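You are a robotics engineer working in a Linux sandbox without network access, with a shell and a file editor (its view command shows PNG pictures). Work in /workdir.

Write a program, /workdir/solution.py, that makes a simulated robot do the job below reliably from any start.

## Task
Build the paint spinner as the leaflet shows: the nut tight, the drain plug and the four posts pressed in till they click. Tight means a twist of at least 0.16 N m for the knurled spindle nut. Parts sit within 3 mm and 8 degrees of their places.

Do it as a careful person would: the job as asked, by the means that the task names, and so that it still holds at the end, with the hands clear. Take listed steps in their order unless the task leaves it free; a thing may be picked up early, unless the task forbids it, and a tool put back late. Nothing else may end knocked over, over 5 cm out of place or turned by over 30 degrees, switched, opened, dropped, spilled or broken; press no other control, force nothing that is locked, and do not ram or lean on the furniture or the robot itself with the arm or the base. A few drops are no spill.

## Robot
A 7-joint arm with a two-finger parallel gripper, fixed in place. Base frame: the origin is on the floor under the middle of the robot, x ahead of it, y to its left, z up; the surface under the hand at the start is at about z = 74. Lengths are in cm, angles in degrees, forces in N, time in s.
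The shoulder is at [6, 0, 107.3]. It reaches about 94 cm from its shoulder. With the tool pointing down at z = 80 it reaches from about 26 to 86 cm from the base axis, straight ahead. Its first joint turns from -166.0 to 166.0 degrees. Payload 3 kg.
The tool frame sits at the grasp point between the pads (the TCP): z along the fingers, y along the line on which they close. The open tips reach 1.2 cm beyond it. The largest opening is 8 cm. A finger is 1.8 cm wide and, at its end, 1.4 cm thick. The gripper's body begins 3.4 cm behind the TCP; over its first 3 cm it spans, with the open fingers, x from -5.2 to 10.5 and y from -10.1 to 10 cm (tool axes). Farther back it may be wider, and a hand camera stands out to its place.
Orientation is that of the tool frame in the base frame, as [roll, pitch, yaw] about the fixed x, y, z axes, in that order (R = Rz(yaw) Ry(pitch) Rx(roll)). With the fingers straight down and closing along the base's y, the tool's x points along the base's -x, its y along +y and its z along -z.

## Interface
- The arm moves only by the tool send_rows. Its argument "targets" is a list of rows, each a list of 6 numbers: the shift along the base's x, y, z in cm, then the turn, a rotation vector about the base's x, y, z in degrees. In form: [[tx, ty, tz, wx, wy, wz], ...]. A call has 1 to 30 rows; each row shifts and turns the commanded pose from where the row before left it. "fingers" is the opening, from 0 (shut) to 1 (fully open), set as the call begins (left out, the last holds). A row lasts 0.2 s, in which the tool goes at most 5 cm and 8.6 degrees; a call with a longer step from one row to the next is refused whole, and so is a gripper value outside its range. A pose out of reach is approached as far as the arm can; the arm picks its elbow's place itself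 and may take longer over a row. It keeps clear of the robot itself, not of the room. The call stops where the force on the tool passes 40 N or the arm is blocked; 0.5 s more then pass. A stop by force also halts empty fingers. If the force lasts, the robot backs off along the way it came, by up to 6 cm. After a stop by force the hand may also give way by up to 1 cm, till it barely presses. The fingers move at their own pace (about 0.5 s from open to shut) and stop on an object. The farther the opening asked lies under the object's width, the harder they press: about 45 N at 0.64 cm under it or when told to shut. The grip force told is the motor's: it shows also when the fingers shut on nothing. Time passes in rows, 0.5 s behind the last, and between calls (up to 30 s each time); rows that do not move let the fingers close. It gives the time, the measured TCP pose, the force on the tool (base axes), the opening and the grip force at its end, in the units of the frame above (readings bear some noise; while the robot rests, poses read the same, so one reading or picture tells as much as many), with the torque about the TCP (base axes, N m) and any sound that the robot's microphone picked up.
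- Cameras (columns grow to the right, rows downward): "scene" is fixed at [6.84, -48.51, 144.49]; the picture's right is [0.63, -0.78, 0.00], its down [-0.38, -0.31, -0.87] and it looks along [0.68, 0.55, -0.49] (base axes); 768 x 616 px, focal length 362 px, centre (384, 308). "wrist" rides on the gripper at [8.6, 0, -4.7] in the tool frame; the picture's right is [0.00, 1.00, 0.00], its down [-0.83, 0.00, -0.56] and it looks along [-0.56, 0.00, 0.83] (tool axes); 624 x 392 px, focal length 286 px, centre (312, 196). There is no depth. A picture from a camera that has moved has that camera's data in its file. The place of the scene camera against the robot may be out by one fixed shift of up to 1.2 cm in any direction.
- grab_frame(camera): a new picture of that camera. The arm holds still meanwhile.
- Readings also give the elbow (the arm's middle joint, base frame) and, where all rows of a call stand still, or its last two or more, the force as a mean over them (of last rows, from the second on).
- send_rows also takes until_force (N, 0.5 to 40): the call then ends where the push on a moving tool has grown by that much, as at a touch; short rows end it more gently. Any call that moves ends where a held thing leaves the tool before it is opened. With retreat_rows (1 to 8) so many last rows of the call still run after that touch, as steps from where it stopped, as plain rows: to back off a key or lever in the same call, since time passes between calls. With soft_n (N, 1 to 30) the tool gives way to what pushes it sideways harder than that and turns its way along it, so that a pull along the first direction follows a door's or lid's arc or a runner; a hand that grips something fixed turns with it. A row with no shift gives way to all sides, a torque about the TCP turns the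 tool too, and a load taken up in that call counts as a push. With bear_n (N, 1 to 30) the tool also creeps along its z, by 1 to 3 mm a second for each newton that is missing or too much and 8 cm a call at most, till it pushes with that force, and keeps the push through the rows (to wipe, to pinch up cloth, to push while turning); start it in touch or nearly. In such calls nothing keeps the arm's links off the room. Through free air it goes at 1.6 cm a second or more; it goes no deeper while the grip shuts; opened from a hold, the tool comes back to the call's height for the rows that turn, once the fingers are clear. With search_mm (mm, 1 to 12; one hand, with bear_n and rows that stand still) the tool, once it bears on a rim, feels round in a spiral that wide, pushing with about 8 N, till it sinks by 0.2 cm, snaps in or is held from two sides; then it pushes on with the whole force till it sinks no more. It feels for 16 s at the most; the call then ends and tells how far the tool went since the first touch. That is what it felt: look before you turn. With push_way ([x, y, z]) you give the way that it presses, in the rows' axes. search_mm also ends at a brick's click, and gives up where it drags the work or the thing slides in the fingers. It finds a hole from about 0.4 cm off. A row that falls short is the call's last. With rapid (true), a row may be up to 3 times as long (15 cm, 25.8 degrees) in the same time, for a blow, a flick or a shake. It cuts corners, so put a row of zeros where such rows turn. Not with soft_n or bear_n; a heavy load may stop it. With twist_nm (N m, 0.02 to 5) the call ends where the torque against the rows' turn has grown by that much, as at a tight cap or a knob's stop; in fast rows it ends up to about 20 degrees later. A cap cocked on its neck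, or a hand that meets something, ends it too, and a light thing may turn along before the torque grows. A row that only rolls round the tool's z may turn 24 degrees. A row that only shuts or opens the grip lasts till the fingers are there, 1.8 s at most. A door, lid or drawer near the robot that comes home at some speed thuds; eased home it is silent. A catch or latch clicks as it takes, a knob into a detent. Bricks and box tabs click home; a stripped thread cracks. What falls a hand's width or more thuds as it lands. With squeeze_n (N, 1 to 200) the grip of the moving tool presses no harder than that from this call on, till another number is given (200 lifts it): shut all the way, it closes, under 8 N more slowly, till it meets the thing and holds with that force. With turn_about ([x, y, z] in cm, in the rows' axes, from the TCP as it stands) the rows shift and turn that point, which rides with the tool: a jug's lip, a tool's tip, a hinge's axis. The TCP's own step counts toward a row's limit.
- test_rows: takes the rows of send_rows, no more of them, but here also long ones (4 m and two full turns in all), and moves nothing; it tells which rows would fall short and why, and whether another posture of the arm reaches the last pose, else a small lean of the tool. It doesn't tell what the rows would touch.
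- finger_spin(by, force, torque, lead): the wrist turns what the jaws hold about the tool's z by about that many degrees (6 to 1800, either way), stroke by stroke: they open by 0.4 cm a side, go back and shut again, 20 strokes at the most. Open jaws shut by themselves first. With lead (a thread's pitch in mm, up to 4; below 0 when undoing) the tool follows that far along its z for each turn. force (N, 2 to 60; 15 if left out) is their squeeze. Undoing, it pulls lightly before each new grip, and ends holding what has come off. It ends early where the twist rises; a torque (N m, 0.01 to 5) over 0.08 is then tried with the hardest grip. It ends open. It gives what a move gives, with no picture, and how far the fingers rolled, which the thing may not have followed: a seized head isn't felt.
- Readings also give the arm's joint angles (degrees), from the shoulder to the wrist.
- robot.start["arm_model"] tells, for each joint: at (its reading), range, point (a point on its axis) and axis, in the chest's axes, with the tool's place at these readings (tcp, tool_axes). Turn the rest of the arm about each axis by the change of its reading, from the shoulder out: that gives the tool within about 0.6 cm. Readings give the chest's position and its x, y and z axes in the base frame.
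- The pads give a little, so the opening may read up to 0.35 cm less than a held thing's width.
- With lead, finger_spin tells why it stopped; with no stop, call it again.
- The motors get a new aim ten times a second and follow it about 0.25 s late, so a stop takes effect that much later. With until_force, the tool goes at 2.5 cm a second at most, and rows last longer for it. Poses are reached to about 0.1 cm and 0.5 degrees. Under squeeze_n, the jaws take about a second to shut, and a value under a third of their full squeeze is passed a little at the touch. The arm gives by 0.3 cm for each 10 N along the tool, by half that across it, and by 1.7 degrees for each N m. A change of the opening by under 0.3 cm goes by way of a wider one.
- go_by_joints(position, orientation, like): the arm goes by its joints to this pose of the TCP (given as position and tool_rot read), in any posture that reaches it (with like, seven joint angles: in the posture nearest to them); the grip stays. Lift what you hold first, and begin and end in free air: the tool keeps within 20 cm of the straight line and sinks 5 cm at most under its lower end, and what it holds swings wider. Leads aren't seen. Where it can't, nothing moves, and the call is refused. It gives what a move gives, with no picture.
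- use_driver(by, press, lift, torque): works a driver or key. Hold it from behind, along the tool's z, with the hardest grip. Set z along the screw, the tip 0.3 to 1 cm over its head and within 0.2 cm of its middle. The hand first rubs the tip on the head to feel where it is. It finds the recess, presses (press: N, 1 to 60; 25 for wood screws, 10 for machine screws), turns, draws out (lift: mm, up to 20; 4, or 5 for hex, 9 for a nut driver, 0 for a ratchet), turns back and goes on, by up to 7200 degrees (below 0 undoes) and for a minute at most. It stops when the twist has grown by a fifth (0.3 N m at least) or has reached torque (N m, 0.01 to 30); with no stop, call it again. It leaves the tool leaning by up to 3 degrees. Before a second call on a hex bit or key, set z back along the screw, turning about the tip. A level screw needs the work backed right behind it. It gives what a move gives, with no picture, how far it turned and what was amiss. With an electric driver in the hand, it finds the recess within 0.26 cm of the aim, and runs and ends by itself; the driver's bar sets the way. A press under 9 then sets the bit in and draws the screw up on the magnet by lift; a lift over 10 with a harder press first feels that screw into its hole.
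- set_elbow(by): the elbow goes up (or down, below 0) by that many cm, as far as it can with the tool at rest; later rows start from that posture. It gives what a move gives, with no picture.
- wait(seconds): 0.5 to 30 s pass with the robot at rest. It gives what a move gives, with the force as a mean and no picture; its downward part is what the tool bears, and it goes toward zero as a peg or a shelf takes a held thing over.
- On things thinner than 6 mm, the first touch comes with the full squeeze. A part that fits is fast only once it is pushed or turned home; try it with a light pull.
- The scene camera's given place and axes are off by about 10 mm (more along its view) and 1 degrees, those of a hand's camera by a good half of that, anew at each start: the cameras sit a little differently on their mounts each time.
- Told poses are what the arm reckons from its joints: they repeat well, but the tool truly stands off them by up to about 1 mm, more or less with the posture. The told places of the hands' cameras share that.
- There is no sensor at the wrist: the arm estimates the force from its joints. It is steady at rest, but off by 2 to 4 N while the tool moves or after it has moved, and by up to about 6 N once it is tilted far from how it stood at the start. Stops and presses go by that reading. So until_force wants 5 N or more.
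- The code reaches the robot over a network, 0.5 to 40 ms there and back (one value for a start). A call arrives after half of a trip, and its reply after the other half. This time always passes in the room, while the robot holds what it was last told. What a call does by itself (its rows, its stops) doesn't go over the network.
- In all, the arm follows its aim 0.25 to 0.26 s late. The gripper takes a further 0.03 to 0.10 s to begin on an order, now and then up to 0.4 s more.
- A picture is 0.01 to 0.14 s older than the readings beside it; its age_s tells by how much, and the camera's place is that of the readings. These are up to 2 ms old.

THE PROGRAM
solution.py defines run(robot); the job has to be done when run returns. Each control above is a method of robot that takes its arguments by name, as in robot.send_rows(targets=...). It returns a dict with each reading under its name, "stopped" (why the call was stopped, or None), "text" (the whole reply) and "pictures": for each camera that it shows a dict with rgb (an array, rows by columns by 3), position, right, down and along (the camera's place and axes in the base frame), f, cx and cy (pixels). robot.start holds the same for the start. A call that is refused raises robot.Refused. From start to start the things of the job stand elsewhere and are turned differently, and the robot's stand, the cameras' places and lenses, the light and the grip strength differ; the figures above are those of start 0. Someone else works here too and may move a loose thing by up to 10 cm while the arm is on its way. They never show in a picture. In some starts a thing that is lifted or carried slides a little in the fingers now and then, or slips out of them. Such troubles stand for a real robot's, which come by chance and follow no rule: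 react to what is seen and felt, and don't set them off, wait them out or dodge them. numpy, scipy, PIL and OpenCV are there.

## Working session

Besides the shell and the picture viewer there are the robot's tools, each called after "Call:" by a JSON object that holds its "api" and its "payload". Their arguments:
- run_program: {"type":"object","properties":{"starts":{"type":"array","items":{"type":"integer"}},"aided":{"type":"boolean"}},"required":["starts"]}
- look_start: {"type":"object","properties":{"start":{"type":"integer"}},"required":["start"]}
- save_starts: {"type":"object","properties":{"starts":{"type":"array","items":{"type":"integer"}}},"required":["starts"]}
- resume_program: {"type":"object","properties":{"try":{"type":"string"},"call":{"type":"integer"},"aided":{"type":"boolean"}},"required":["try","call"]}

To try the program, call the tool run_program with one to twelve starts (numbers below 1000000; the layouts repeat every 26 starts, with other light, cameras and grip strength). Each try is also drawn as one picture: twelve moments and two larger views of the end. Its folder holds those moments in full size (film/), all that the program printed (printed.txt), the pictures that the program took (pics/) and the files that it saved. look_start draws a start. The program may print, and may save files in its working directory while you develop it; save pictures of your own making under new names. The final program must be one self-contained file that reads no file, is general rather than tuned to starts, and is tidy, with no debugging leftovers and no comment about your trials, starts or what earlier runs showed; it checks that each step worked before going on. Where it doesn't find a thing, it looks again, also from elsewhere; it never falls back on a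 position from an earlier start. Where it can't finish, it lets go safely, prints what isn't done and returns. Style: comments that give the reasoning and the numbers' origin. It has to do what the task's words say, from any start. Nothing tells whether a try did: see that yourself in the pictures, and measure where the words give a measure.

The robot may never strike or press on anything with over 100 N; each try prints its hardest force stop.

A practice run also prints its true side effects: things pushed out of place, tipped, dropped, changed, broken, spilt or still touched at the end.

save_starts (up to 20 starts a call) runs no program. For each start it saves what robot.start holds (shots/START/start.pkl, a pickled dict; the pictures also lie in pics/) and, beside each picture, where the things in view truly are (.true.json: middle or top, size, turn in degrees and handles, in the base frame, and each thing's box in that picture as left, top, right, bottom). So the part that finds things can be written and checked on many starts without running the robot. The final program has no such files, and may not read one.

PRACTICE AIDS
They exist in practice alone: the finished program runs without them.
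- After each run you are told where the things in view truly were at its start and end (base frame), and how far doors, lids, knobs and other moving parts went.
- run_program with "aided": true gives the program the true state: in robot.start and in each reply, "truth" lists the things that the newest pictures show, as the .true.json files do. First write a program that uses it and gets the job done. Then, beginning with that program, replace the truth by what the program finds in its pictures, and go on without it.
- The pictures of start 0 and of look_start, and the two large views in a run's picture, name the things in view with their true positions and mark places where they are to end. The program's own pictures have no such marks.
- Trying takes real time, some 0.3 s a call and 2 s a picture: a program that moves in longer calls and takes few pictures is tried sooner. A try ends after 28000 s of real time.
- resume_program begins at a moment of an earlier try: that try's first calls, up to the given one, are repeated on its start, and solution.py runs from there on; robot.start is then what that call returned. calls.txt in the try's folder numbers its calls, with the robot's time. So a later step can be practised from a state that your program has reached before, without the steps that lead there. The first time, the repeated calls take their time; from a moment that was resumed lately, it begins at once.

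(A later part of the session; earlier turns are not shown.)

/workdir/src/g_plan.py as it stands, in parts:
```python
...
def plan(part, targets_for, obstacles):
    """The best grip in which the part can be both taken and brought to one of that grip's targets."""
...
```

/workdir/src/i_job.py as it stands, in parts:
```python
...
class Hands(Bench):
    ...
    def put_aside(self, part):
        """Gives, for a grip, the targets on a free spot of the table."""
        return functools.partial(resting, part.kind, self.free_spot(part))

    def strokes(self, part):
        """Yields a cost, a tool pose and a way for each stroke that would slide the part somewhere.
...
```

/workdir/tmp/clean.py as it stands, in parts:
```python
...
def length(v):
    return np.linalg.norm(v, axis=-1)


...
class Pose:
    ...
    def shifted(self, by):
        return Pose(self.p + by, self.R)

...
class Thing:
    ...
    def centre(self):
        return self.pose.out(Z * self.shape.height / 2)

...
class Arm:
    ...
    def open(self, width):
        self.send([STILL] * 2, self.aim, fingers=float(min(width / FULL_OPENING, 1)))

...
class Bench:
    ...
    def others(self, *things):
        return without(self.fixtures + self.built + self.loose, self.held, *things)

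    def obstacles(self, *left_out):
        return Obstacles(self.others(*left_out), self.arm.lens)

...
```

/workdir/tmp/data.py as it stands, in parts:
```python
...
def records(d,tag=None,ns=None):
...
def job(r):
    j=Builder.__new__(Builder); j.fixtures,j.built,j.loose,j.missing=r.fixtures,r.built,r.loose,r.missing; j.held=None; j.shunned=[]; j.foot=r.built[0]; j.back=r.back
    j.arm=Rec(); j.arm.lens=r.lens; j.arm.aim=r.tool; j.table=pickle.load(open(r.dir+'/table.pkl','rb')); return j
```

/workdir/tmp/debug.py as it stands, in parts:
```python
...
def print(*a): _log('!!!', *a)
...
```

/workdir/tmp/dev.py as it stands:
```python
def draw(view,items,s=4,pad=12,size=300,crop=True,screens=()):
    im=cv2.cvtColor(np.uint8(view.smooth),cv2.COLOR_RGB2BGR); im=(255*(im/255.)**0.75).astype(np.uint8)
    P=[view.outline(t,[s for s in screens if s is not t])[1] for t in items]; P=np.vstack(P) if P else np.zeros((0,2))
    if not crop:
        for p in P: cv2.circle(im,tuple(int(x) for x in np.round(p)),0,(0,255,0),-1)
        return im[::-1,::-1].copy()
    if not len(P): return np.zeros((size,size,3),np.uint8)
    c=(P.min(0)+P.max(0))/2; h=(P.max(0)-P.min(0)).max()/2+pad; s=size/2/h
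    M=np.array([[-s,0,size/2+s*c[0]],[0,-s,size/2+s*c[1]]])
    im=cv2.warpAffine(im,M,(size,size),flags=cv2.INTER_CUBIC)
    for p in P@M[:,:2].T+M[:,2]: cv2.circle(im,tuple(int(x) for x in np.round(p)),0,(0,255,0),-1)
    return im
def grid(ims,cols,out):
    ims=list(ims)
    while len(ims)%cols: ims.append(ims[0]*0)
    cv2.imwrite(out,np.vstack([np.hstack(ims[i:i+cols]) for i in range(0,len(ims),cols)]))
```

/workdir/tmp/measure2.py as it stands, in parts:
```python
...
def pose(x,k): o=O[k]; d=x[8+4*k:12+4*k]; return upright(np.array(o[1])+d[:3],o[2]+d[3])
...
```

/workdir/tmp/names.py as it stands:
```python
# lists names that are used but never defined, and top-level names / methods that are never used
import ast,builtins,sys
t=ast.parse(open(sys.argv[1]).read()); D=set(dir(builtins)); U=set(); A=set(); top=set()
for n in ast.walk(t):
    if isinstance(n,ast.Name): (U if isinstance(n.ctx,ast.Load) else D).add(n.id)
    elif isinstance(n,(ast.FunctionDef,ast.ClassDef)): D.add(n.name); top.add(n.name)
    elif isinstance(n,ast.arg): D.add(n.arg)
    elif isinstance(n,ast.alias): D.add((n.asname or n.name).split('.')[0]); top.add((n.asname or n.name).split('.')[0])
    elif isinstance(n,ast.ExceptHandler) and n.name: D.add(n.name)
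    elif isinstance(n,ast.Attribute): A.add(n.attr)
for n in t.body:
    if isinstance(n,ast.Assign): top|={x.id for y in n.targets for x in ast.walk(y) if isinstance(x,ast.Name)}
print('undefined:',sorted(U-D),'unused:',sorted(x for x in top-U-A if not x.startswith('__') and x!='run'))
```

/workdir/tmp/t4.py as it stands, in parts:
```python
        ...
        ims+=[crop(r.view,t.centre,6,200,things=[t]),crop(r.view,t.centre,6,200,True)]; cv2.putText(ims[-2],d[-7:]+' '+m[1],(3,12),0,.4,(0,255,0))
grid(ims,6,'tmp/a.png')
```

```bash
cd /workdir && sed -n 271,500p src/i_job.py; cat tmp/t5.py; cat tmp/res.py; cat tmp/mk.sh; cat tmp/debug.py
```

```text
            height = arm.pose.p[2] - goal.p[2]
            if arrived or height < slack:
                return
            goal = tool.shifted(aside * (2 if self.held.kind == "bowl" else 1))
            lifted = goal.shifted(Z * (height + 0.3))
            if arm.feel(lifted, 0.2):
                arm.settle(lifted, 0.1)
        raise Setback(f"the {self.held.kind} does not go down")

    def click_in(self):
        """Presses the held pin home. It clicks at about 9 N; much more would only bend the arms."""
        for force in (14, 20):
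            self.arm.press(force, 4)
            if self.arm.clicked:
                return
        raise Setback(f"the {self.held.kind} does not click")

    def put_in(self, part):
        """Fetches the part, brings it down on its seat and lets it go."""
        arm, kind, seat = self.arm, part.kind, self.seat(part.kind)
        mouth = seat.p[2] + PEGS[kind] if kind in PEGS else TABLE + SPINDLE_TOP
        # The spindle's end stops the palm, so a ring can only be started on it and slides the rest.
        started = seat.p[2] if kind in PEGS or kind == "bowl" else max(mouth - 2.2, seat.p[2] + 0.7)
        target = self.fetch(part, alike(kind, seat.at_height(started)))
        underside = target.p[2] - Thing(kind, target).lowest  # not 0 for a part that goes on upside down

        def tool_at(z):
            return target.at_height(z + underside) @ self.grip

        self.travel(tool_at(mouth + 2))
        if kind == "bowl":
            self.see_bowl_in_hand()
        if arm.approach(tool_at(mouth + 0.6), 0.3):
            arm.settle(tool_at(mouth + 0.6))
        self.check_hold()
        if kind in PEGS:
            self.click_in()
        else:
            obstacles = self.obstacles()
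            depth = next((z for z in np.arange(seat.p[2], started, 0.1)
                          if obstacles.room(tool_at(z), self.held_width + PLAY, self.held_width) > 0.25), started)
            self.lower(tool_at(depth), TABLE + SEATS[kind].ledge - 0.3 - depth)
        self.release()

    def follow_spinner(self, views):
        """Lays what is built on the pictures anew: the foot may have been nudged, and the arms turn."""
        stack = [copy.copy(thing) for thing in self.built if thing.kind not in (*PEGS, "bowl")]
        fit(stack, views, (0.3, 0.3, 0, 0, 0, 3), (8, 5, 3, 2), stack + self.fitted("bowl"), pivot=self.foot.pose)
        nudge = stack[0].pose.p - self.foot.pose.p
        if length(nudge) > 0.17:  # two pictures tell it to about 0.1 cm
            for thing in self.built:
                thing.pose = thing.pose.shifted(nudge)
        arms = self.fitted("red arm") + self.fitted("yellow arm")
        fit(arms, views, (0.1, 0.1, 0, 0, 0, 10), (20, 10, 5, 3, 2), self.others())

    def sits(self, part):
        """Looks whether the part sits at its seat, and counts it as built if so."""
        kind, seat = part.kind, self.seat(part.kind)
        self.place(part, seat)
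        views, screens = self.views_of(part.centre, 17 + part.shape.ball, TWO_SIDES), self.others(part)
        if kind not in PEGS:
            slide(part, views, np.outer(np.arange(-0.2, SPINDLE_TOP - SEATS[kind].height + 0.2, 0.05), Z), screens)
        fit([part], views, (0.3, 0.3, 0.2, 0, 0, 10), (5, 3, 2), screens)
        # A post hardly shows against its arm, but the click has told that it is home.
        clicked = kind in PEGS and self.arm.clicked
        if not clicked and support(part, views, screens) < GLIMPSED:
            self.lose(part)
            return False
        seated = clicked if kind in PEGS else part.pose.p[2] < seat.p[2] + SEATS[kind].leeway
        if kind != "bowl":
            part.pose = Pose(seat.p if seated else [*seat.p[:2], part.pose.p[2]], part.pose.R)
        if seated:
            self.loose.remove(part)
            self.built.append(part)
            self.arm.clicked = False
            self.follow_spinner(views)
        return seated

    def mount(self, part, again):
        if again and len(self.built) == 1:
            self.measure_foot(self.foot)
        elif again and part.kind == "plug" and not self.arm.clicked:
            self.find_drain()
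        elif again:
            self.follow_spinner(self.views_of(self.foot.pose.p + Z * 12, 22, TWO_SIDES))
        if again and length((part.centre - self.foot.pose.p) * LEVEL) < 11 and self.sits(part):
            return
        if part in self.missing:
            self.seek(part)
        if again or part.pose.tilt > 3:
            self.inspect(part)
        self.put_in(part)
        if not self.sits(part):
            raise Setback(f"the {part.kind} does not sit at its place")

    def make_room(self, home, again):
        """Moves those parts away that the growing spinner would cover or put out of reach."""
        if again:
            self.measure_foot(self.foot)
        for part in list(self.missing):
            if part in self.missing:
                self.seek(part)
        bowl, red, yellow = (Thing(kind, upright(home + Z * SEATS[kind].height, self.back + yaw))
                             for kind, yaw in (("bowl", 0), ("red arm", 90), ("yellow arm", 0)))
        posts = [Thing("red post", Pose(arm.pose.out(X * x))) for arm in (red, yellow) for x in (-ARM_HOLE, ARM_HOLE)]
        now, soon, last = (Obstacles([*self.fixtures, Thing("foot", Pose(home)), *more], self.arm.lens)
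                           for more in ([], [bowl], [bowl, red, yellow, *posts]))

        def is_crowded(part):
            then = last if ORDER.index(part.kind) > ORDER.index("red arm") else soon
            harder = plan(part, self.put_aside(part), then).cost - 2
            return harder > 0 and harder >= plan(part, self.put_aside(part), now).cost

        for part in sorted(self.loose, key=lambda part: range_of(part.centre)):
            for _ in range(3):
                if part.kind == "bowl" or part not in self.loose or not is_crowded(part):
                    break
                self.bring_out(part)
        self.move_foot(home)

    def find_drain(self):
        bowl = self.fitted("bowl")[0]
        views = self.views_of(bowl.centre, 24, ((-70, -25), (0, -25), (70, -25)))
        self.drain = Thing("drain", Pose([*bowl.pose.p[:2], TABLE + SEATS["bowl"].height]))
        slide(self.drain, views, np.vstack([ring(DRAIN_HOLE + off, 500) for off in (-0.12, 0, 0.12)]), [])
        fit([self.drain], views, STANDING, (4, 3, 2), self.others())
        if support(self.drain, views, [self.foot]) < GLIMPSED:
            raise Setback("the bowl's drain is not to be seen")

    def turn_bowl(self, _):
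        """Turns the bowl on its collar till the drain is in front, where the leaflet has it."""
        arm, middle = self.arm, self.seat("bowl").p
        for _ in range(4):
            self.find_drain()
            amiss = wrap(self.back + 180 - heading(self.drain.pose.p - middle))
            if abs(amiss) < 5:
                return
            strokes = int(abs(amiss) / 120) + 1
            angles = bearing_of(middle) + 180 + np.linspace(-0.5, 0.5, 25) * amiss / strokes
            way = [Pose(middle + toward(a) * BOWL_WALL + Z * HOLDS["bowl"].point, hand_turn(a - 90)) for a in angles]
            for _ in range(strokes):
                self.travel(way[0].shifted(Z * 5))
                self.come_down(way[0], 2)
                arm.shut()
                arm.follow(way[1:], until_force=15)
                arm.open(2)
        raise Setback("the bowl does not turn")

    def twist(self):
        """Turns the nut a little. Returns the twist that it bore: what the wrist loses on letting go.

        That reading is noisy, so it counts no higher than the wrist's springing back bears out.
        """
        arm = self.arm
        arm.shut()
        arm.follow([Pose(arm.aim.p, turn(-Z * angle) @ arm.aim.R) for angle in (2, 4, 6)])
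        torque, yaw = arm.reply["torque"][2], arm.pose.yaw
        arm.open(arm.opening + PLAY)
        return min(torque - arm.reply["torque"][2], wrap(yaw - arm.pose.yaw) / WRIST_GIVE)

    def tighten(self, _):
        """Runs the nut down two turns at a time, as the hand drifts off the axis meanwhile."""
        arm, nut, home = self.arm, self.fitted("nut")[0], self.foot.pose.p + Z * NUT_HOME
        # At this height the pads cover the nut over its whole run, and keep off the washer.
        tool = Pose(home + Z * 1.65, hand_turn(bearing_of(home) + 45))
        self.travel(tool.shifted(Z * 4))
        for turns in range(2, 13, 2):
            self.come_down(tool, 2 * nut.shape.radius + 1.5 * PLAY)
            arm.settle(tool)
            arm.spin(720, 1.5 * TIGHT, PITCH)
            # The pads slide before the thread could strip, and often before the full twist is on.
            if (arm.stopped or turns > 6) and max(self.twist() for _ in range(5)) > 1.25 * TIGHT:
                break
        else:
            raise Setback("the nut does not get tight")
        nut.pose = Pose(home)
        views, seen = self.views_of(nut.centre, 20, TWO_SIDES), copy.copy(nut)
        self.follow_spinner(views)
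        slide(seen, views, np.outer(np.arange(-0.2, 1.2, 0.05), Z), self.others(nut))
        if seen.pose.p[2] > home[2] + 0.4:
            raise Setback("the nut is tight without being down on the washer")
        self.nut_is_tight = True

    def insist(self, step, *arguments):
        """Takes a step, and after a setback frees the hand and takes it again. Tells whether it worked."""
        for again in range(ATTEMPTS):
            try:
                if self.held:
                    self.set_down()
                step(*arguments, again)
                return True
            except (Setback, self.arm.robot.Refused) as setback:
                print(f"Setback: {setback}.")
        return False

    def build(self):
        """Goes through the leaflet till the end, or till a step can't be taken."""
        if not self.insist(self.survey):
            return
        self.insist(self.make_room, self.foot.pose.p)
        for kind in ORDER:
            part = next(part for part in self.loose + self.missing if part.kind == kind)
            sequel = {"bowl": self.turn_bowl, "nut": self.tighten}.get(kind)
            if not self.insist(self.mount, part) or sequel and not self.insist(sequel):
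                return

    def step_back(self, _):
        bearing = bearing_of(self.arm.aim.p)
        self.travel(Pose(around(bearing, 45, TABLE + 28), hand_turn(bearing)))

    def withdraw(self):
        """Takes the hand away. A part that no free spot would take is lowered on what is under it."""
        if not self.insist(self.step_back) and self.held:
            self.arm.approach(self.arm.aim.shifted(Z * (TABLE - self.held.lowest)), 0.3)
            self.release()
            self.insist(self.step_back)

    def undone(self):
        parts = [f"{kind} not in place" for kind in ORDER[len(self.built[1:]):]]
        return parts + ["nut not tight"] * (not self.nut_is_tight)


def run(robot):
    builder = Builder(robot)
    builder.build()
    builder.withdraw()
    undone = builder.undone()
    print(f"Not done: {', '.join(undone)}." if undone else "The paint spinner is built.")
exec(open('tmp/data.py').read())
for d,n,k in (('031_start33',10,'washer'),('029_start39',44,'shield'),('029_start39',79,'shield'),('029_start39',189,'shield')):
    r=[r for r in records(d,ns=range(n-6,n+1))][-1]; j=job(r); part=[t for t in r.loose if t.kind==k][0]
    t0=time.time(); obstacles, best = j.obstacles(part), (np.inf, None, None); S=sorted(j.strokes(part), key=first)
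    for cost, tool, way in S:
        effort = 0
        for shift in np.linspace(0, way, 9):
            if cost + effort < best[0]: effort = max(effort, obstacles.cost(tool.shifted(shift), 0, 0))
        best = min(best, (cost + effort, tool, way), key=first)
    print(k,part.centre,len(S),S[0][0],S[0][2],'best',best[0],best[1] and (best[1].p,best[1].axis),best[2],time.time()-t0)
# python tmp/res.py <run> <n> '<code using self>' : solution.py that restores the state of picture n, then runs the code
import sys,pickle,base64,zlib,os,numpy as np
d='/workdir/runs/'+sys.argv[1]; r=[r for r in pickle.load(open(d+'/rec.pkl','rb')) if r['n']<=int(sys.argv[2])][-1]
r['table']=pickle.load(open(d+'/table.pkl','rb')); r.pop('truth')
os.system('sh /workdir/tmp/mk.sh')
open('/workdir/solution.py','a').write('''
import base64,zlib
def _build(self):
    r=pickle.loads(zlib.decompress(base64.b64decode(%r)))
    self.arm.lens.set(r['lens']); self.arm.lens.table_tint=r['tint']; self.table=r['table']; self.back=r['back']
    for k in ('fixtures','built','loose','missing'): setattr(self,k,[Thing(a,Pose(p,R)) for a,p,R in r[k]])
    self.foot=self.built[0]
    def P(kind): return next(p for p in self.missing+self.loose if p.kind==kind)
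    exec(%r,dict(globals(),self=self,P=P))
Builder.build=_build
'''%(base64.b64encode(zlib.compress(pickle.dumps(r))),sys.argv[3]))
cd /workdir; cat src/*.py > tmp/clean.py; python tmp/names.py tmp/clean.py; cat src/*.py tmp/debug.py > solution.py; python -c "import solution"; rm -rf __pycache__; date


# ======== development layer: logs only
import sys, pickle, time, traceback, builtins
np.set_printoptions(precision=2, suppress=True, linewidth=220)
_out = open('out.txt', 'w'); _calls = open('io.txt', 'w'); _rec = []; _S = dict(n=0, depth=0, truth={}, job=None, t0=time.process_time(), clock=0)
_KIND={'splash bowl':'bowl','spacer sleeve':'sleeve','ball bearing':'bearing','paint shield':'shield','spinner hub':'hub','wide washer':'washer','red spinner arm':'red arm','yellow spinner arm':'yellow arm','drain plug':'plug','red canvas post':'red post','yellow canvas post':'yellow post','knurled spindle nut':'nut','cast spinner foot':'foot','leaflet':'leaflet'}
def _log(*a): builtins.print('%4d'%_S['n']+'  '*_S['depth'], *a, file=_out, flush=True)
def print(*a): _log('!!!', *a)
def _vs(t):
    c=[q for q in _S['truth'].get(t.kind,[])]
    if not c: return f'{t.kind} {t.centre} tilt {t.pose.tilt:.0f}'
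    q=min(c,key=lambda q:length(t.centre-q['centre']))
    y=f" yaw {wrap(t.pose.yaw-q['yaw'],90):.0f}" if 'arm' in t.kind or t.kind=='hub' else ''
    return f"{t.kind} true {q['centre']} err {t.centre-q['centre']} tilt {t.pose.tilt:.0f}/{q['tilt']}{y}"
class _Spy:
    def __init__(s, r): s.r=r; s.start=r.start; s.Refused=r.Refused
    def __getattr__(s, name):
        def call(**k):
            try: o=getattr(s.r,name)(**k)
            except s.Refused as e:
                _log('REFUSED',name,str(e)[:150]); raise
            _S['n']+=1; _S['clock']=o.get('clock',_S['clock'])
            if name=='grab_frame':
                T={}
                for t in o.get('truth',[]): T.setdefault(_KIND.get(t['name']),[]).append(t)
                _S['truth'].update(T); _S['last']=T
                return o
            a={x:(np.round(np.sum(v,0),2).tolist(),len(v)) if x=='targets' else v for x,v in k.items() if x not in('like','position','orientation')}
            builtins.print(_S['n'],name[:6],a,'->',o['clock'],o['position'],o['tool_rot'],'F',o['force'],'T',o['torque'],'w',o['grip_width'],o['finger_force'],'j',np.round(o['joint angles']).astype(int).tolist(),o['stopped'] or '',o.get('heard',''),file=_calls,flush=True)
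            if o['stopped'] or o.get('heard') or name=='finger_spin': _log('~',name,o['position'],'F',o['force'],'w',o['grip_width'],o.get('heard',''),o.get('fingers rolled',''),(o['stopped'] or '')[:150])
            return o
        return call
def _wrap(cls,name,after=None):
    f=getattr(cls,name)
    def g(self,*a,**k):
        _log(name,*[x.kind if isinstance(x,Thing) else f'cost {x.cost:.1f} lean {angle_between(x.tool.axis,-Z):.0f}/{angle_between(x.grip.axis,-Z):.0f} play {x.opening-x.width:.1f} at {x.tool.p}' if isinstance(x,Plan) else x for x in a if isinstance(x,(Thing,Plan,str,int))]) if not after or name in('survey',) else 0
        _S['depth']+=1
        try: r=f(self,*a,**k)
        finally: _S['depth']-=1
        if after: after(self,r,*a)
        return r
    setattr(cls,name,g)
_look=Arm.look
def _look2(self):
    v=_look(self); j=_S['job']; f=sys._getframe(); tags=[]
    while f:
        if f.f_code.co_name not in('g','_look2','look','insist','build','run'): tags.append(f.f_code.co_name)
        f=f.f_back
    P=lambda p:None if p is None else (p.p,p.R)
    L=lambda ts:[(t.kind,*P(t.pose)) for t in ts]
    _rec.append(dict(n=_S['n'],tags=tags[:5],lens=self.lens.values,tint=self.lens.table_tint,opening=self.opening,tool=P(self.pose),truth=_S.get('last'),
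        fixtures=L(j.fixtures),built=L(j.built),loose=L(without(j.loose,j.held)),missing=L(j.missing),held=j.held and j.held.kind,grip=P(j.grip),back=j.back))
    return v
Arm.look=_look2
_support=support
def support(thing,views,screens):
    s=_support(thing,views,screens); name=sys._getframe(1).f_code.co_name
    if name not in('judge','<lambda>','<genexpr>','<listcomp>'): _log(name,'support %.2f'%s,_vs(thing))
    return s
for _n in ('pick','set_down','shift','nudge','lay_flat'): _wrap(Hands,_n)
for _n in ('mount','turn_bowl','tighten','make_room'): _wrap(Builder,_n)
_wrap(Bench,'seek'); _wrap(Builder,'twist',lambda s,r:_log('twist %.2f'%r))
_wrap(Bench,'inspect',lambda s,r,p:_log('inspected',_vs(p)))
_wrap(Bench,'lose',lambda s,r,p:sys._getframe(2).f_code.co_name in('sits','inspect') or _log('LOSE',sys._getframe(2).f_code.co_name,_vs(p)))
def _peek(cls,name):
    f=getattr(cls,name)
    def g(self,*a):
        if _S['truth']:
            self.arm.look()
            if self.held.kind in _S['last']: _log('grip: held',_vs(self.held))
        return f(self,*a)
    setattr(cls,name,g)
_peek(Builder,'lower'); _peek(Builder,'click_in'); _wrap(Hands,'move_foot',lambda s,r,p:_log('foot now',_vs(s.foot)))
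def _sat(s,r,p): _log('sits' if r else '!!! SITS NOT',_vs(p),'| foot',s.foot.pose.p[:2],*[_vs(t).split('err')[-1] for t in s.built if 'arm' in t.kind and 'post' in p.kind])
_wrap(Builder,'sits',_sat)
def _surveyed(s,r,a):
    _log('lens',s.arm.lens.values,'missing',[t.kind for t in s.missing],'cpu %.0f'%(time.process_time()-_S['t0']))
    for t in s.built+s.loose:
        c=_S['truth'].get(t.kind)
        if t.kind=='foot' or t.pose.tilt>2 or c and min(length(t.centre-q['centre']) for q in c)>.16: _log('  ',_vs(t))
_wrap(Bench,'survey',_surveyed)
_init=Bench.__init__
def _init2(self,robot): _S['job']=self; _init(self,robot)
Bench.__init__=_init2
_run=run
def run(robot):
    try: _run(_Spy(robot))
    except Exception: _log('!!! CRASH',traceback.format_exc())
    finally:
        pickle.dump(_rec,open('rec.pkl','wb')); pickle.dump(_S['job'].table,open('table.pkl','wb'))
        _log('END clock',_S['clock'],'cpu %.0f'%(time.process_time()-_S['t0']),'pictures',len(_rec))
```

```bash
cd /workdir && cat tmp/data.py && cat tmp/an.py && cat tmp/ed.py && cat tmp/last.sh
```

```text
import glob,json,pickle,time,sys,os
for _f in sorted(glob.glob('/workdir/src/*.py')): exec(compile(open(_f).read(),_f,'exec'))
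exec(open('/workdir/tmp/dev.py').read())
np.set_printoptions(precision=2,suppress=True,linewidth=200)
KIND={'splash bowl':'bowl','spacer sleeve':'sleeve','ball bearing':'bearing','paint shield':'shield','spinner hub':'hub','wide washer':'washer','red spinner arm':'red arm','yellow spinner arm':'yellow arm','drain plug':'plug','red canvas post':'red post','yellow canvas post':'yellow post','knurled spindle nut':'nut','cast spinner foot':'foot','leaflet':'leaflet'}
def picture(f):
    j=json.load(open(f[:-4]+'.json')); j['rgb']=cv2.imread(f)[...,::-1].copy(); return j
def load_run(d):
    L=json.load(open(d+'/log.json')); fs=sorted(glob.glob(d+'/pics/*_wrist.png'))[1:]
    assert len(fs)==len(L),(len(fs),len(L))
    lens=Lens(); views=[]; T={}
    for l,f in zip(L,fs):
        v=View(picture(f),lens,l['opening']); v.tag=l['tag']; v.truth=l['truth']; views.append(v)
        for t in l['truth']:
            T.setdefault((t['name'],tuple(np.round(t['centre'][:2])) if 'post' in t['name'] else 0),t)
    T=[dict(t,kind=KIND[t['name']]) for t in T.values()]
    return views,lens,T
RUNS=sorted(glob.glob('/workdir/runs/016_start*'),key=lambda d:int(d.split('start')[1]))
PAL={0:(255,0,255),BARE:(60,80,110),WOOD:(150,200,255),GREY:(200,200,200),BLACK:(0,0,0),SLATE:(130,90,50),BLUE:(255,80,0),GREEN:(0,200,0),RED:(0,0,255),YELLOW:(0,255,255),KNOWN:(90,130,90)}
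def labels(c):
    im=np.zeros((*c.shape,3),np.uint8)
    for k,v in PAL.items(): im[c==k]=v
    return im
def crop(v,p,half,size=200,lab=False,things=()):
    im=labels(v.colours) if lab else cv2.cvtColor(np.uint8(255*(v.smooth/255)**.75),cv2.COLOR_RGB2BGR)
    p=np.array(p,float); c=v.pixels(p); s=size/2/(half*v.f/v.camera.into(p)[2]); M=np.array([[-s,0,size/2+s*c[0]],[0,-s,size/2+s*c[1]]])
    im=cv2.warpAffine(im,M,(size,size),flags=cv2.INTER_NEAREST if lab else cv2.INTER_CUBIC)
    for t in things:
        for q in v.outline(t,without(things,t))[1]@M[:,:2].T+M[:,2]: cv2.circle(im,tuple(int(x) for x in np.round(q)),0,(0,255,0),-1)
    return im
def load_det(n):
    d=[r for r in RUNS if r.endswith('start%d'%n)][0]; views,lens,T=load_run(d)
    val,lens.table_tint,th=pickle.load(open('tmp/det_%d.pkl'%n,'rb')); lens.set(val)
    for v in views: v.mask_fingers()
    return views,lens,T,[Thing(k,Pose(p,R)) for k,p,R in th]
class Rec: pass
def records(d,tag=None,ns=None):
    d=glob.glob('/workdir/runs/'+d)[0] if not d.startswith('/') else d
    fs=sorted(glob.glob(d+'/pics/*_wrist.png'),key=lambda f:int(os.path.basename(f).split('_')[0])); R=pickle.load(open(d+'/rec.pkl','rb'))
    for r,f in zip(R,fs[-len(R):]):
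        if tag and tag not in r['tags'] or ns and r['n'] not in ns: continue
        o=Rec(); o.__dict__.update(r); o.dir=d; lens=Lens(); lens.set(r['lens']); lens.table_tint=r['tint']; o.lens=lens
        o.view=View(picture(f),lens,r['opening']); o.tool=Pose(*r['tool'])
        for k in ('fixtures','built','loose','missing'): setattr(o,k,[Thing(a,Pose(p,R)) for a,p,R in r[k]])
        o.things=o.fixtures+o.built+o.loose
        if r['held']: o.grip=Pose(*r['grip']); o.held=Thing(r['held'],o.tool@o.grip.inverse())
        yield o
def job(r):
    j=Builder.__new__(Builder); j.fixtures,j.built,j.loose,j.missing=r.fixtures,r.built,r.loose,r.missing; j.held=None; j.shunned=[]; j.foot=r.built[0]; j.back=r.back
    j.arm=Rec(); j.arm.lens=r.lens; j.arm.aim=r.tool; j.table=pickle.load(open(r.dir+'/table.pkl','rb')); return j
import sys,re,glob,numpy as np
# prints only what is unusual in a run's log
for d in sorted(glob.glob('/workdir/runs/'+sys.argv[1]),key=lambda d:(d.split('_')[0],int(d.split('start')[1]))):
    print('==',d.split('/')[-1]); n=0
    for l in open(d+'/out.txt'):
        l=re.sub(' +',' ',l.rstrip()); keep=bool(re.search(r'foot now|!!!|END|REFUSED|shift|seek|set_down|File |Error|finger_spin.*(shut|grip)|NOTE',l))
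        m=re.search(r'err \[([^]]*)\]',l); e=np.linalg.norm([float(x) for x in m[1].split()]) if m else 0
        t=re.search(r'tilt (\d+)/(\d+)',l); s=re.search(r'support ([\d.]+)',l); c=re.search(r'cost ([\d.]+)',l)
        if e>(.6 if 'held bowl' in l else .3) and not('LOSE look' in l and e>2 and e<5) or t and abs(int(t[1])-int(t[2]))>3 or s and float(s[1])<.5 or c and float(c[1])>2.5: keep=True
        if '~' in l and not re.search('sank and bears|as much as was asked|finger_spin',l): keep=True
        if 'missing [' in l and 'missing []' not in l: keep=True
        if keep:
            l=re.sub(r'stopped in row \d+: |; the commanded pose.*|send_rows |seen-held \(tool\) ','',l); n+=1
            if n<int(sys.argv[2] if len(sys.argv)>2 else 40) or 'END' in l or 'Not done' in l: print(l[:175])
import glob
def sub(a,b,n=1):
    fs=[f for f in sorted(glob.glob('/workdir/src/*.py'))+['/workdir/tmp/debug.py'] if a in open(f).read()]
    assert len(fs)==1,(fs,a)
    s=open(fs[0]).read(); assert n==0 or s.count(a)==n,(s.count(a),a); open(fs[0],'w').write(s.replace(a,b))
def between(a,z,b):
    fs=[f for f in sorted(glob.glob('/workdir/src/*.py')) if a in open(f).read()]
    assert len(fs)==1,(fs,a)
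    s=open(fs[0]).read(); i=s.index(a); j=s.index(z,i+1) if z else len(s); open(fs[0],'w').write(s[:i]+b+s[j:])
d=$(ls -d /workdir/runs/* | tail -1); echo $d; grep -v -E '^  +(~+\^|~~~|try|raise|exec|build)' $d/out.txt | sed 's/; the commanded.*//; s/the force on the tool changed by as much as was asked/FORCE/; s/  */ /g' | cut -c1-170
```

```bash
cd /workdir && cat > tmp/t5.py <<'EOF'
exec(open('tmp/data.py').read())
for d,n,k in (('029_start39',44,'shield'),('029_start39',79,'shield'),('029_start39',189,'shield')):
    r=[r for r in records(d,ns=range(n-6,n+1))][-1]
    c=[t for t in r.loose if t.kind==k]
    print([t.centre for t in c])
    for t in c:
        if length(t.centre[:2]-[78.7,18.2])<1: r.loose.remove(t)
    j=job(r); c=[t for t in r.loose if t.kind==k]
    if not c: continue
    part=c[0]
    t0=time.time(); obstacles, best = j.obstacles(part), (np.inf, None, None); S=sorted(j.strokes(part), key=first)
    for cost, tool, way in S:
        effort = 0
        for shift in np.linspace(0, way, 9):
            if cost + effort < best[0]: effort = max(effort, obstacles.cost(tool.shifted(shift), 0, 0))
        best = min(best, (cost + effort, tool, way), key=first)
    print(k,part.centre,len(S),S[0][0],S[0][2],'best',best[0],best[1] and (best[1].p,best[1].axis),best[2],time.time()-t0)
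EOF
OMP_NUM_THREADS=1 python tmp/t5.py
```

```text
[array([78.7 , 18.2 , 74.65]), array([57.46, 59.23, 74.78])]
shield [57.46 59.23 74.78] 2300 -4.221759640770696 [2.05 5.64 0.  ] best inf None None 3.0123958587646484
[array([78.7 , 18.2 , 74.65]), array([53.63, 54.51, 74.75])]
shield [53.63 54.51 74.75] 1400 -3.748287083152243 [ 6.5  11.26  0.  ] best -1.380303014325375 (array([51.02, 50.3 , 75.85]), array([-0.38,  0.32, -0.87])) [3.86 4.6  0.  ] 1.5238704681396484
[array([78.7 , 18.2 , 74.65]), array([55.99, 58.86, 74.73])]
shield [55.99 58.86 74.73] 2300 -5.039140392653318 [3.86 4.6  0.  ] best inf None None 3.1586880683898926
```

```bash
cd /workdir && cat > tmp/t6.py <<'EOF'
exec(open('tmp/data.py').read())
ims=[]
for d,n,k in (('029_start39',44,'shield'),('029_start39',189,'shield')):
    rs=[r for r in records(d,ns=range(n-10,n+1))]; r=rs[-1]
    for t in [t for t in r.loose if t.kind==k]:
        if length(t.centre[:2]-[78.7,18.2])<1: r.loose.remove(t)
    j=job(r); part=[t for t in r.loose if t.kind==k][0]
    print([(t.kind,t.centre,round(t.pose.yaw)) for t in j.others()])
    how=plan(part,j.put_aside(part),j.obstacles(part)); print(how.cost, part.pose.tilt)
    ims.append(np.hstack([cv2.cvtColor(np.uint8(q.view.smooth),cv2.COLOR_RGB2BGR) for q in rs[-2:]]))
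cv2.imwrite('tmp/a.png',np.vstack(ims))
EOF
OMP_NUM_THREADS=1 python tmp/t6.py
```

```text
[('leaflet', array([55.45, 81.03, 87.26]), 44), ('rack', array([55.11, 50.21, 74.72]), 45), ('rest', array([57.87, 39.85, 74.7 ]), 135), ('rest', array([65.66, 47.62, 74.7 ]), 135), ('block', array([72.82, 31.17, 74.6 ]), 45), ('foot', array([43.13, 61.59, 81.45]), 0), ('bowl', array([43.12, 61.64, 78.54]), 45), ('plug', array([36.53, 54.86, 77.3 ]), 0), ('sleeve', array([43.13, 61.59, 80.95]), 45), ('bearing', array([43.13, 61.59, 82.2 ]), 45), ('red arm', array([ 8.94, 66.63, 74.55]), 80), ('yellow arm', array([72.19, 44.38, 74.43]), 38), ('hub', array([31.5 , 38.59, 75.56]), -1), ('nut', array([54.11, 32.5 , 74.7 ]), 0), ('red post', array([64.94, 26.5 , 76.05]), 0), ('yellow post', array([72.12, 36.04, 75.65]), 0), ('yellow post', array([55.6 , 27.1 , 75.65]), 0), ('washer', array([78.03, 32.62, 74.1 ]), 0), ('red post', array([18.62, 52.2 , 76.05]), 0), ('shield', array([57.46, 59.23, 74.78]), 0)]
inf 178.99750601409173
[('leaflet', array([55.45, 81.03, 87.26]), 44), ('rack', array([55.11, 50.21, 74.72]), 45), ('rest', array([57.87, 39.85, 74.7 ]), 135), ('rest', array([65.66, 47.62, 74.7 ]), 135), ('block', array([72.82, 31.17, 74.6 ]), 45), ('foot', array([43.13, 61.59, 81.45]), 0), ('bowl', array([43.12, 61.64, 78.54]), 45), ('plug', array([36.53, 54.86, 77.3 ]), 0), ('sleeve', array([43.13, 61.59, 80.95]), 45), ('bearing', array([43.13, 61.59, 82.2 ]), 45), ('yellow arm', array([72.19, 44.38, 74.43]), 38), ('hub', array([31.5 , 38.59, 75.56]), -1), ('nut', array([54.11, 32.5 , 74.7 ]), 0), ('red post', array([64.94, 26.5 , 76.05]), 0), ('yellow post', array([72.12, 36.04, 75.65]), 0), ('yellow post', array([55.6 , 27.1 , 75.65]), 0), ('washer', array([78.03, 32.62, 74.1 ]),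 0), ('red post', array([18.62, 52.2 , 76.05]), 0), ('red arm', array([ 8.96, 66.62, 74.42]), 80), ('shield', array([55.99, 58.86, 74.73]), 0)]
inf 179.10907101430124
```

View /workdir/tmp/a.png

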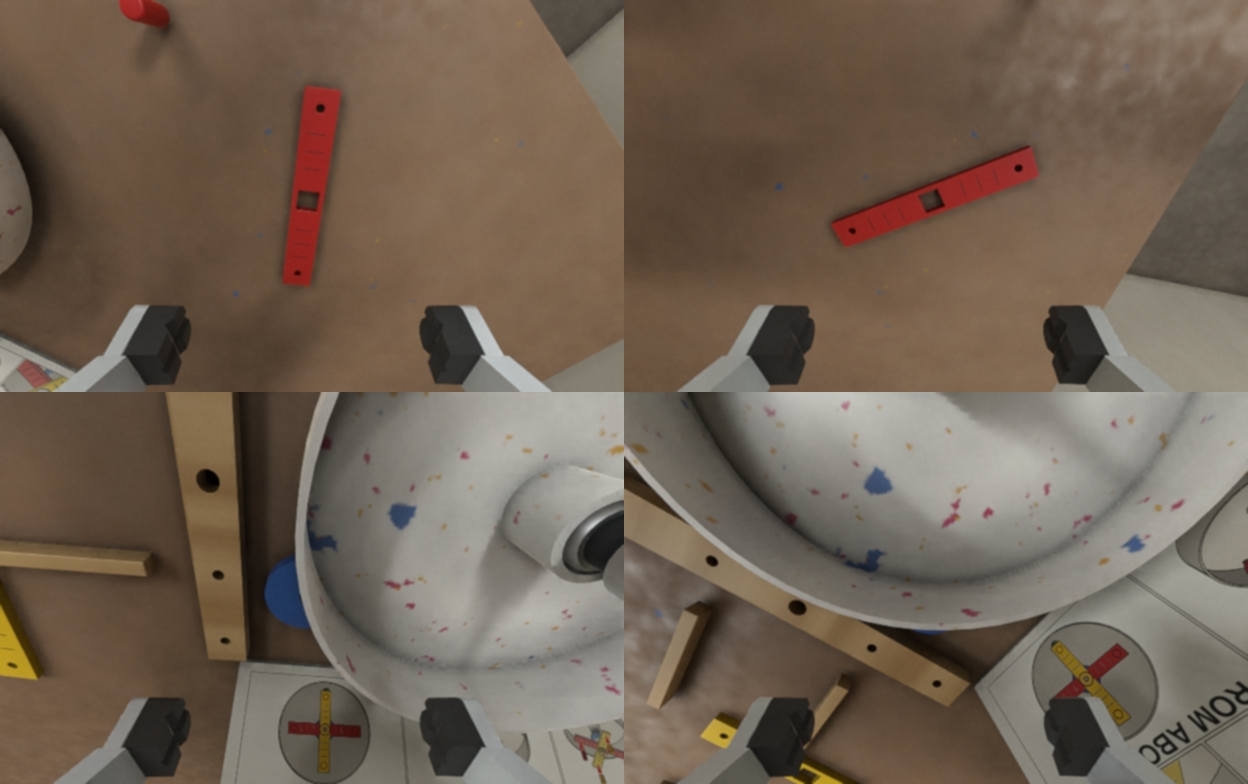

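```bash
cd /workdir && sh tmp/mk.sh
```

```text
undefined: [] unused: []
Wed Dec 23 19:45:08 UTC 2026
```

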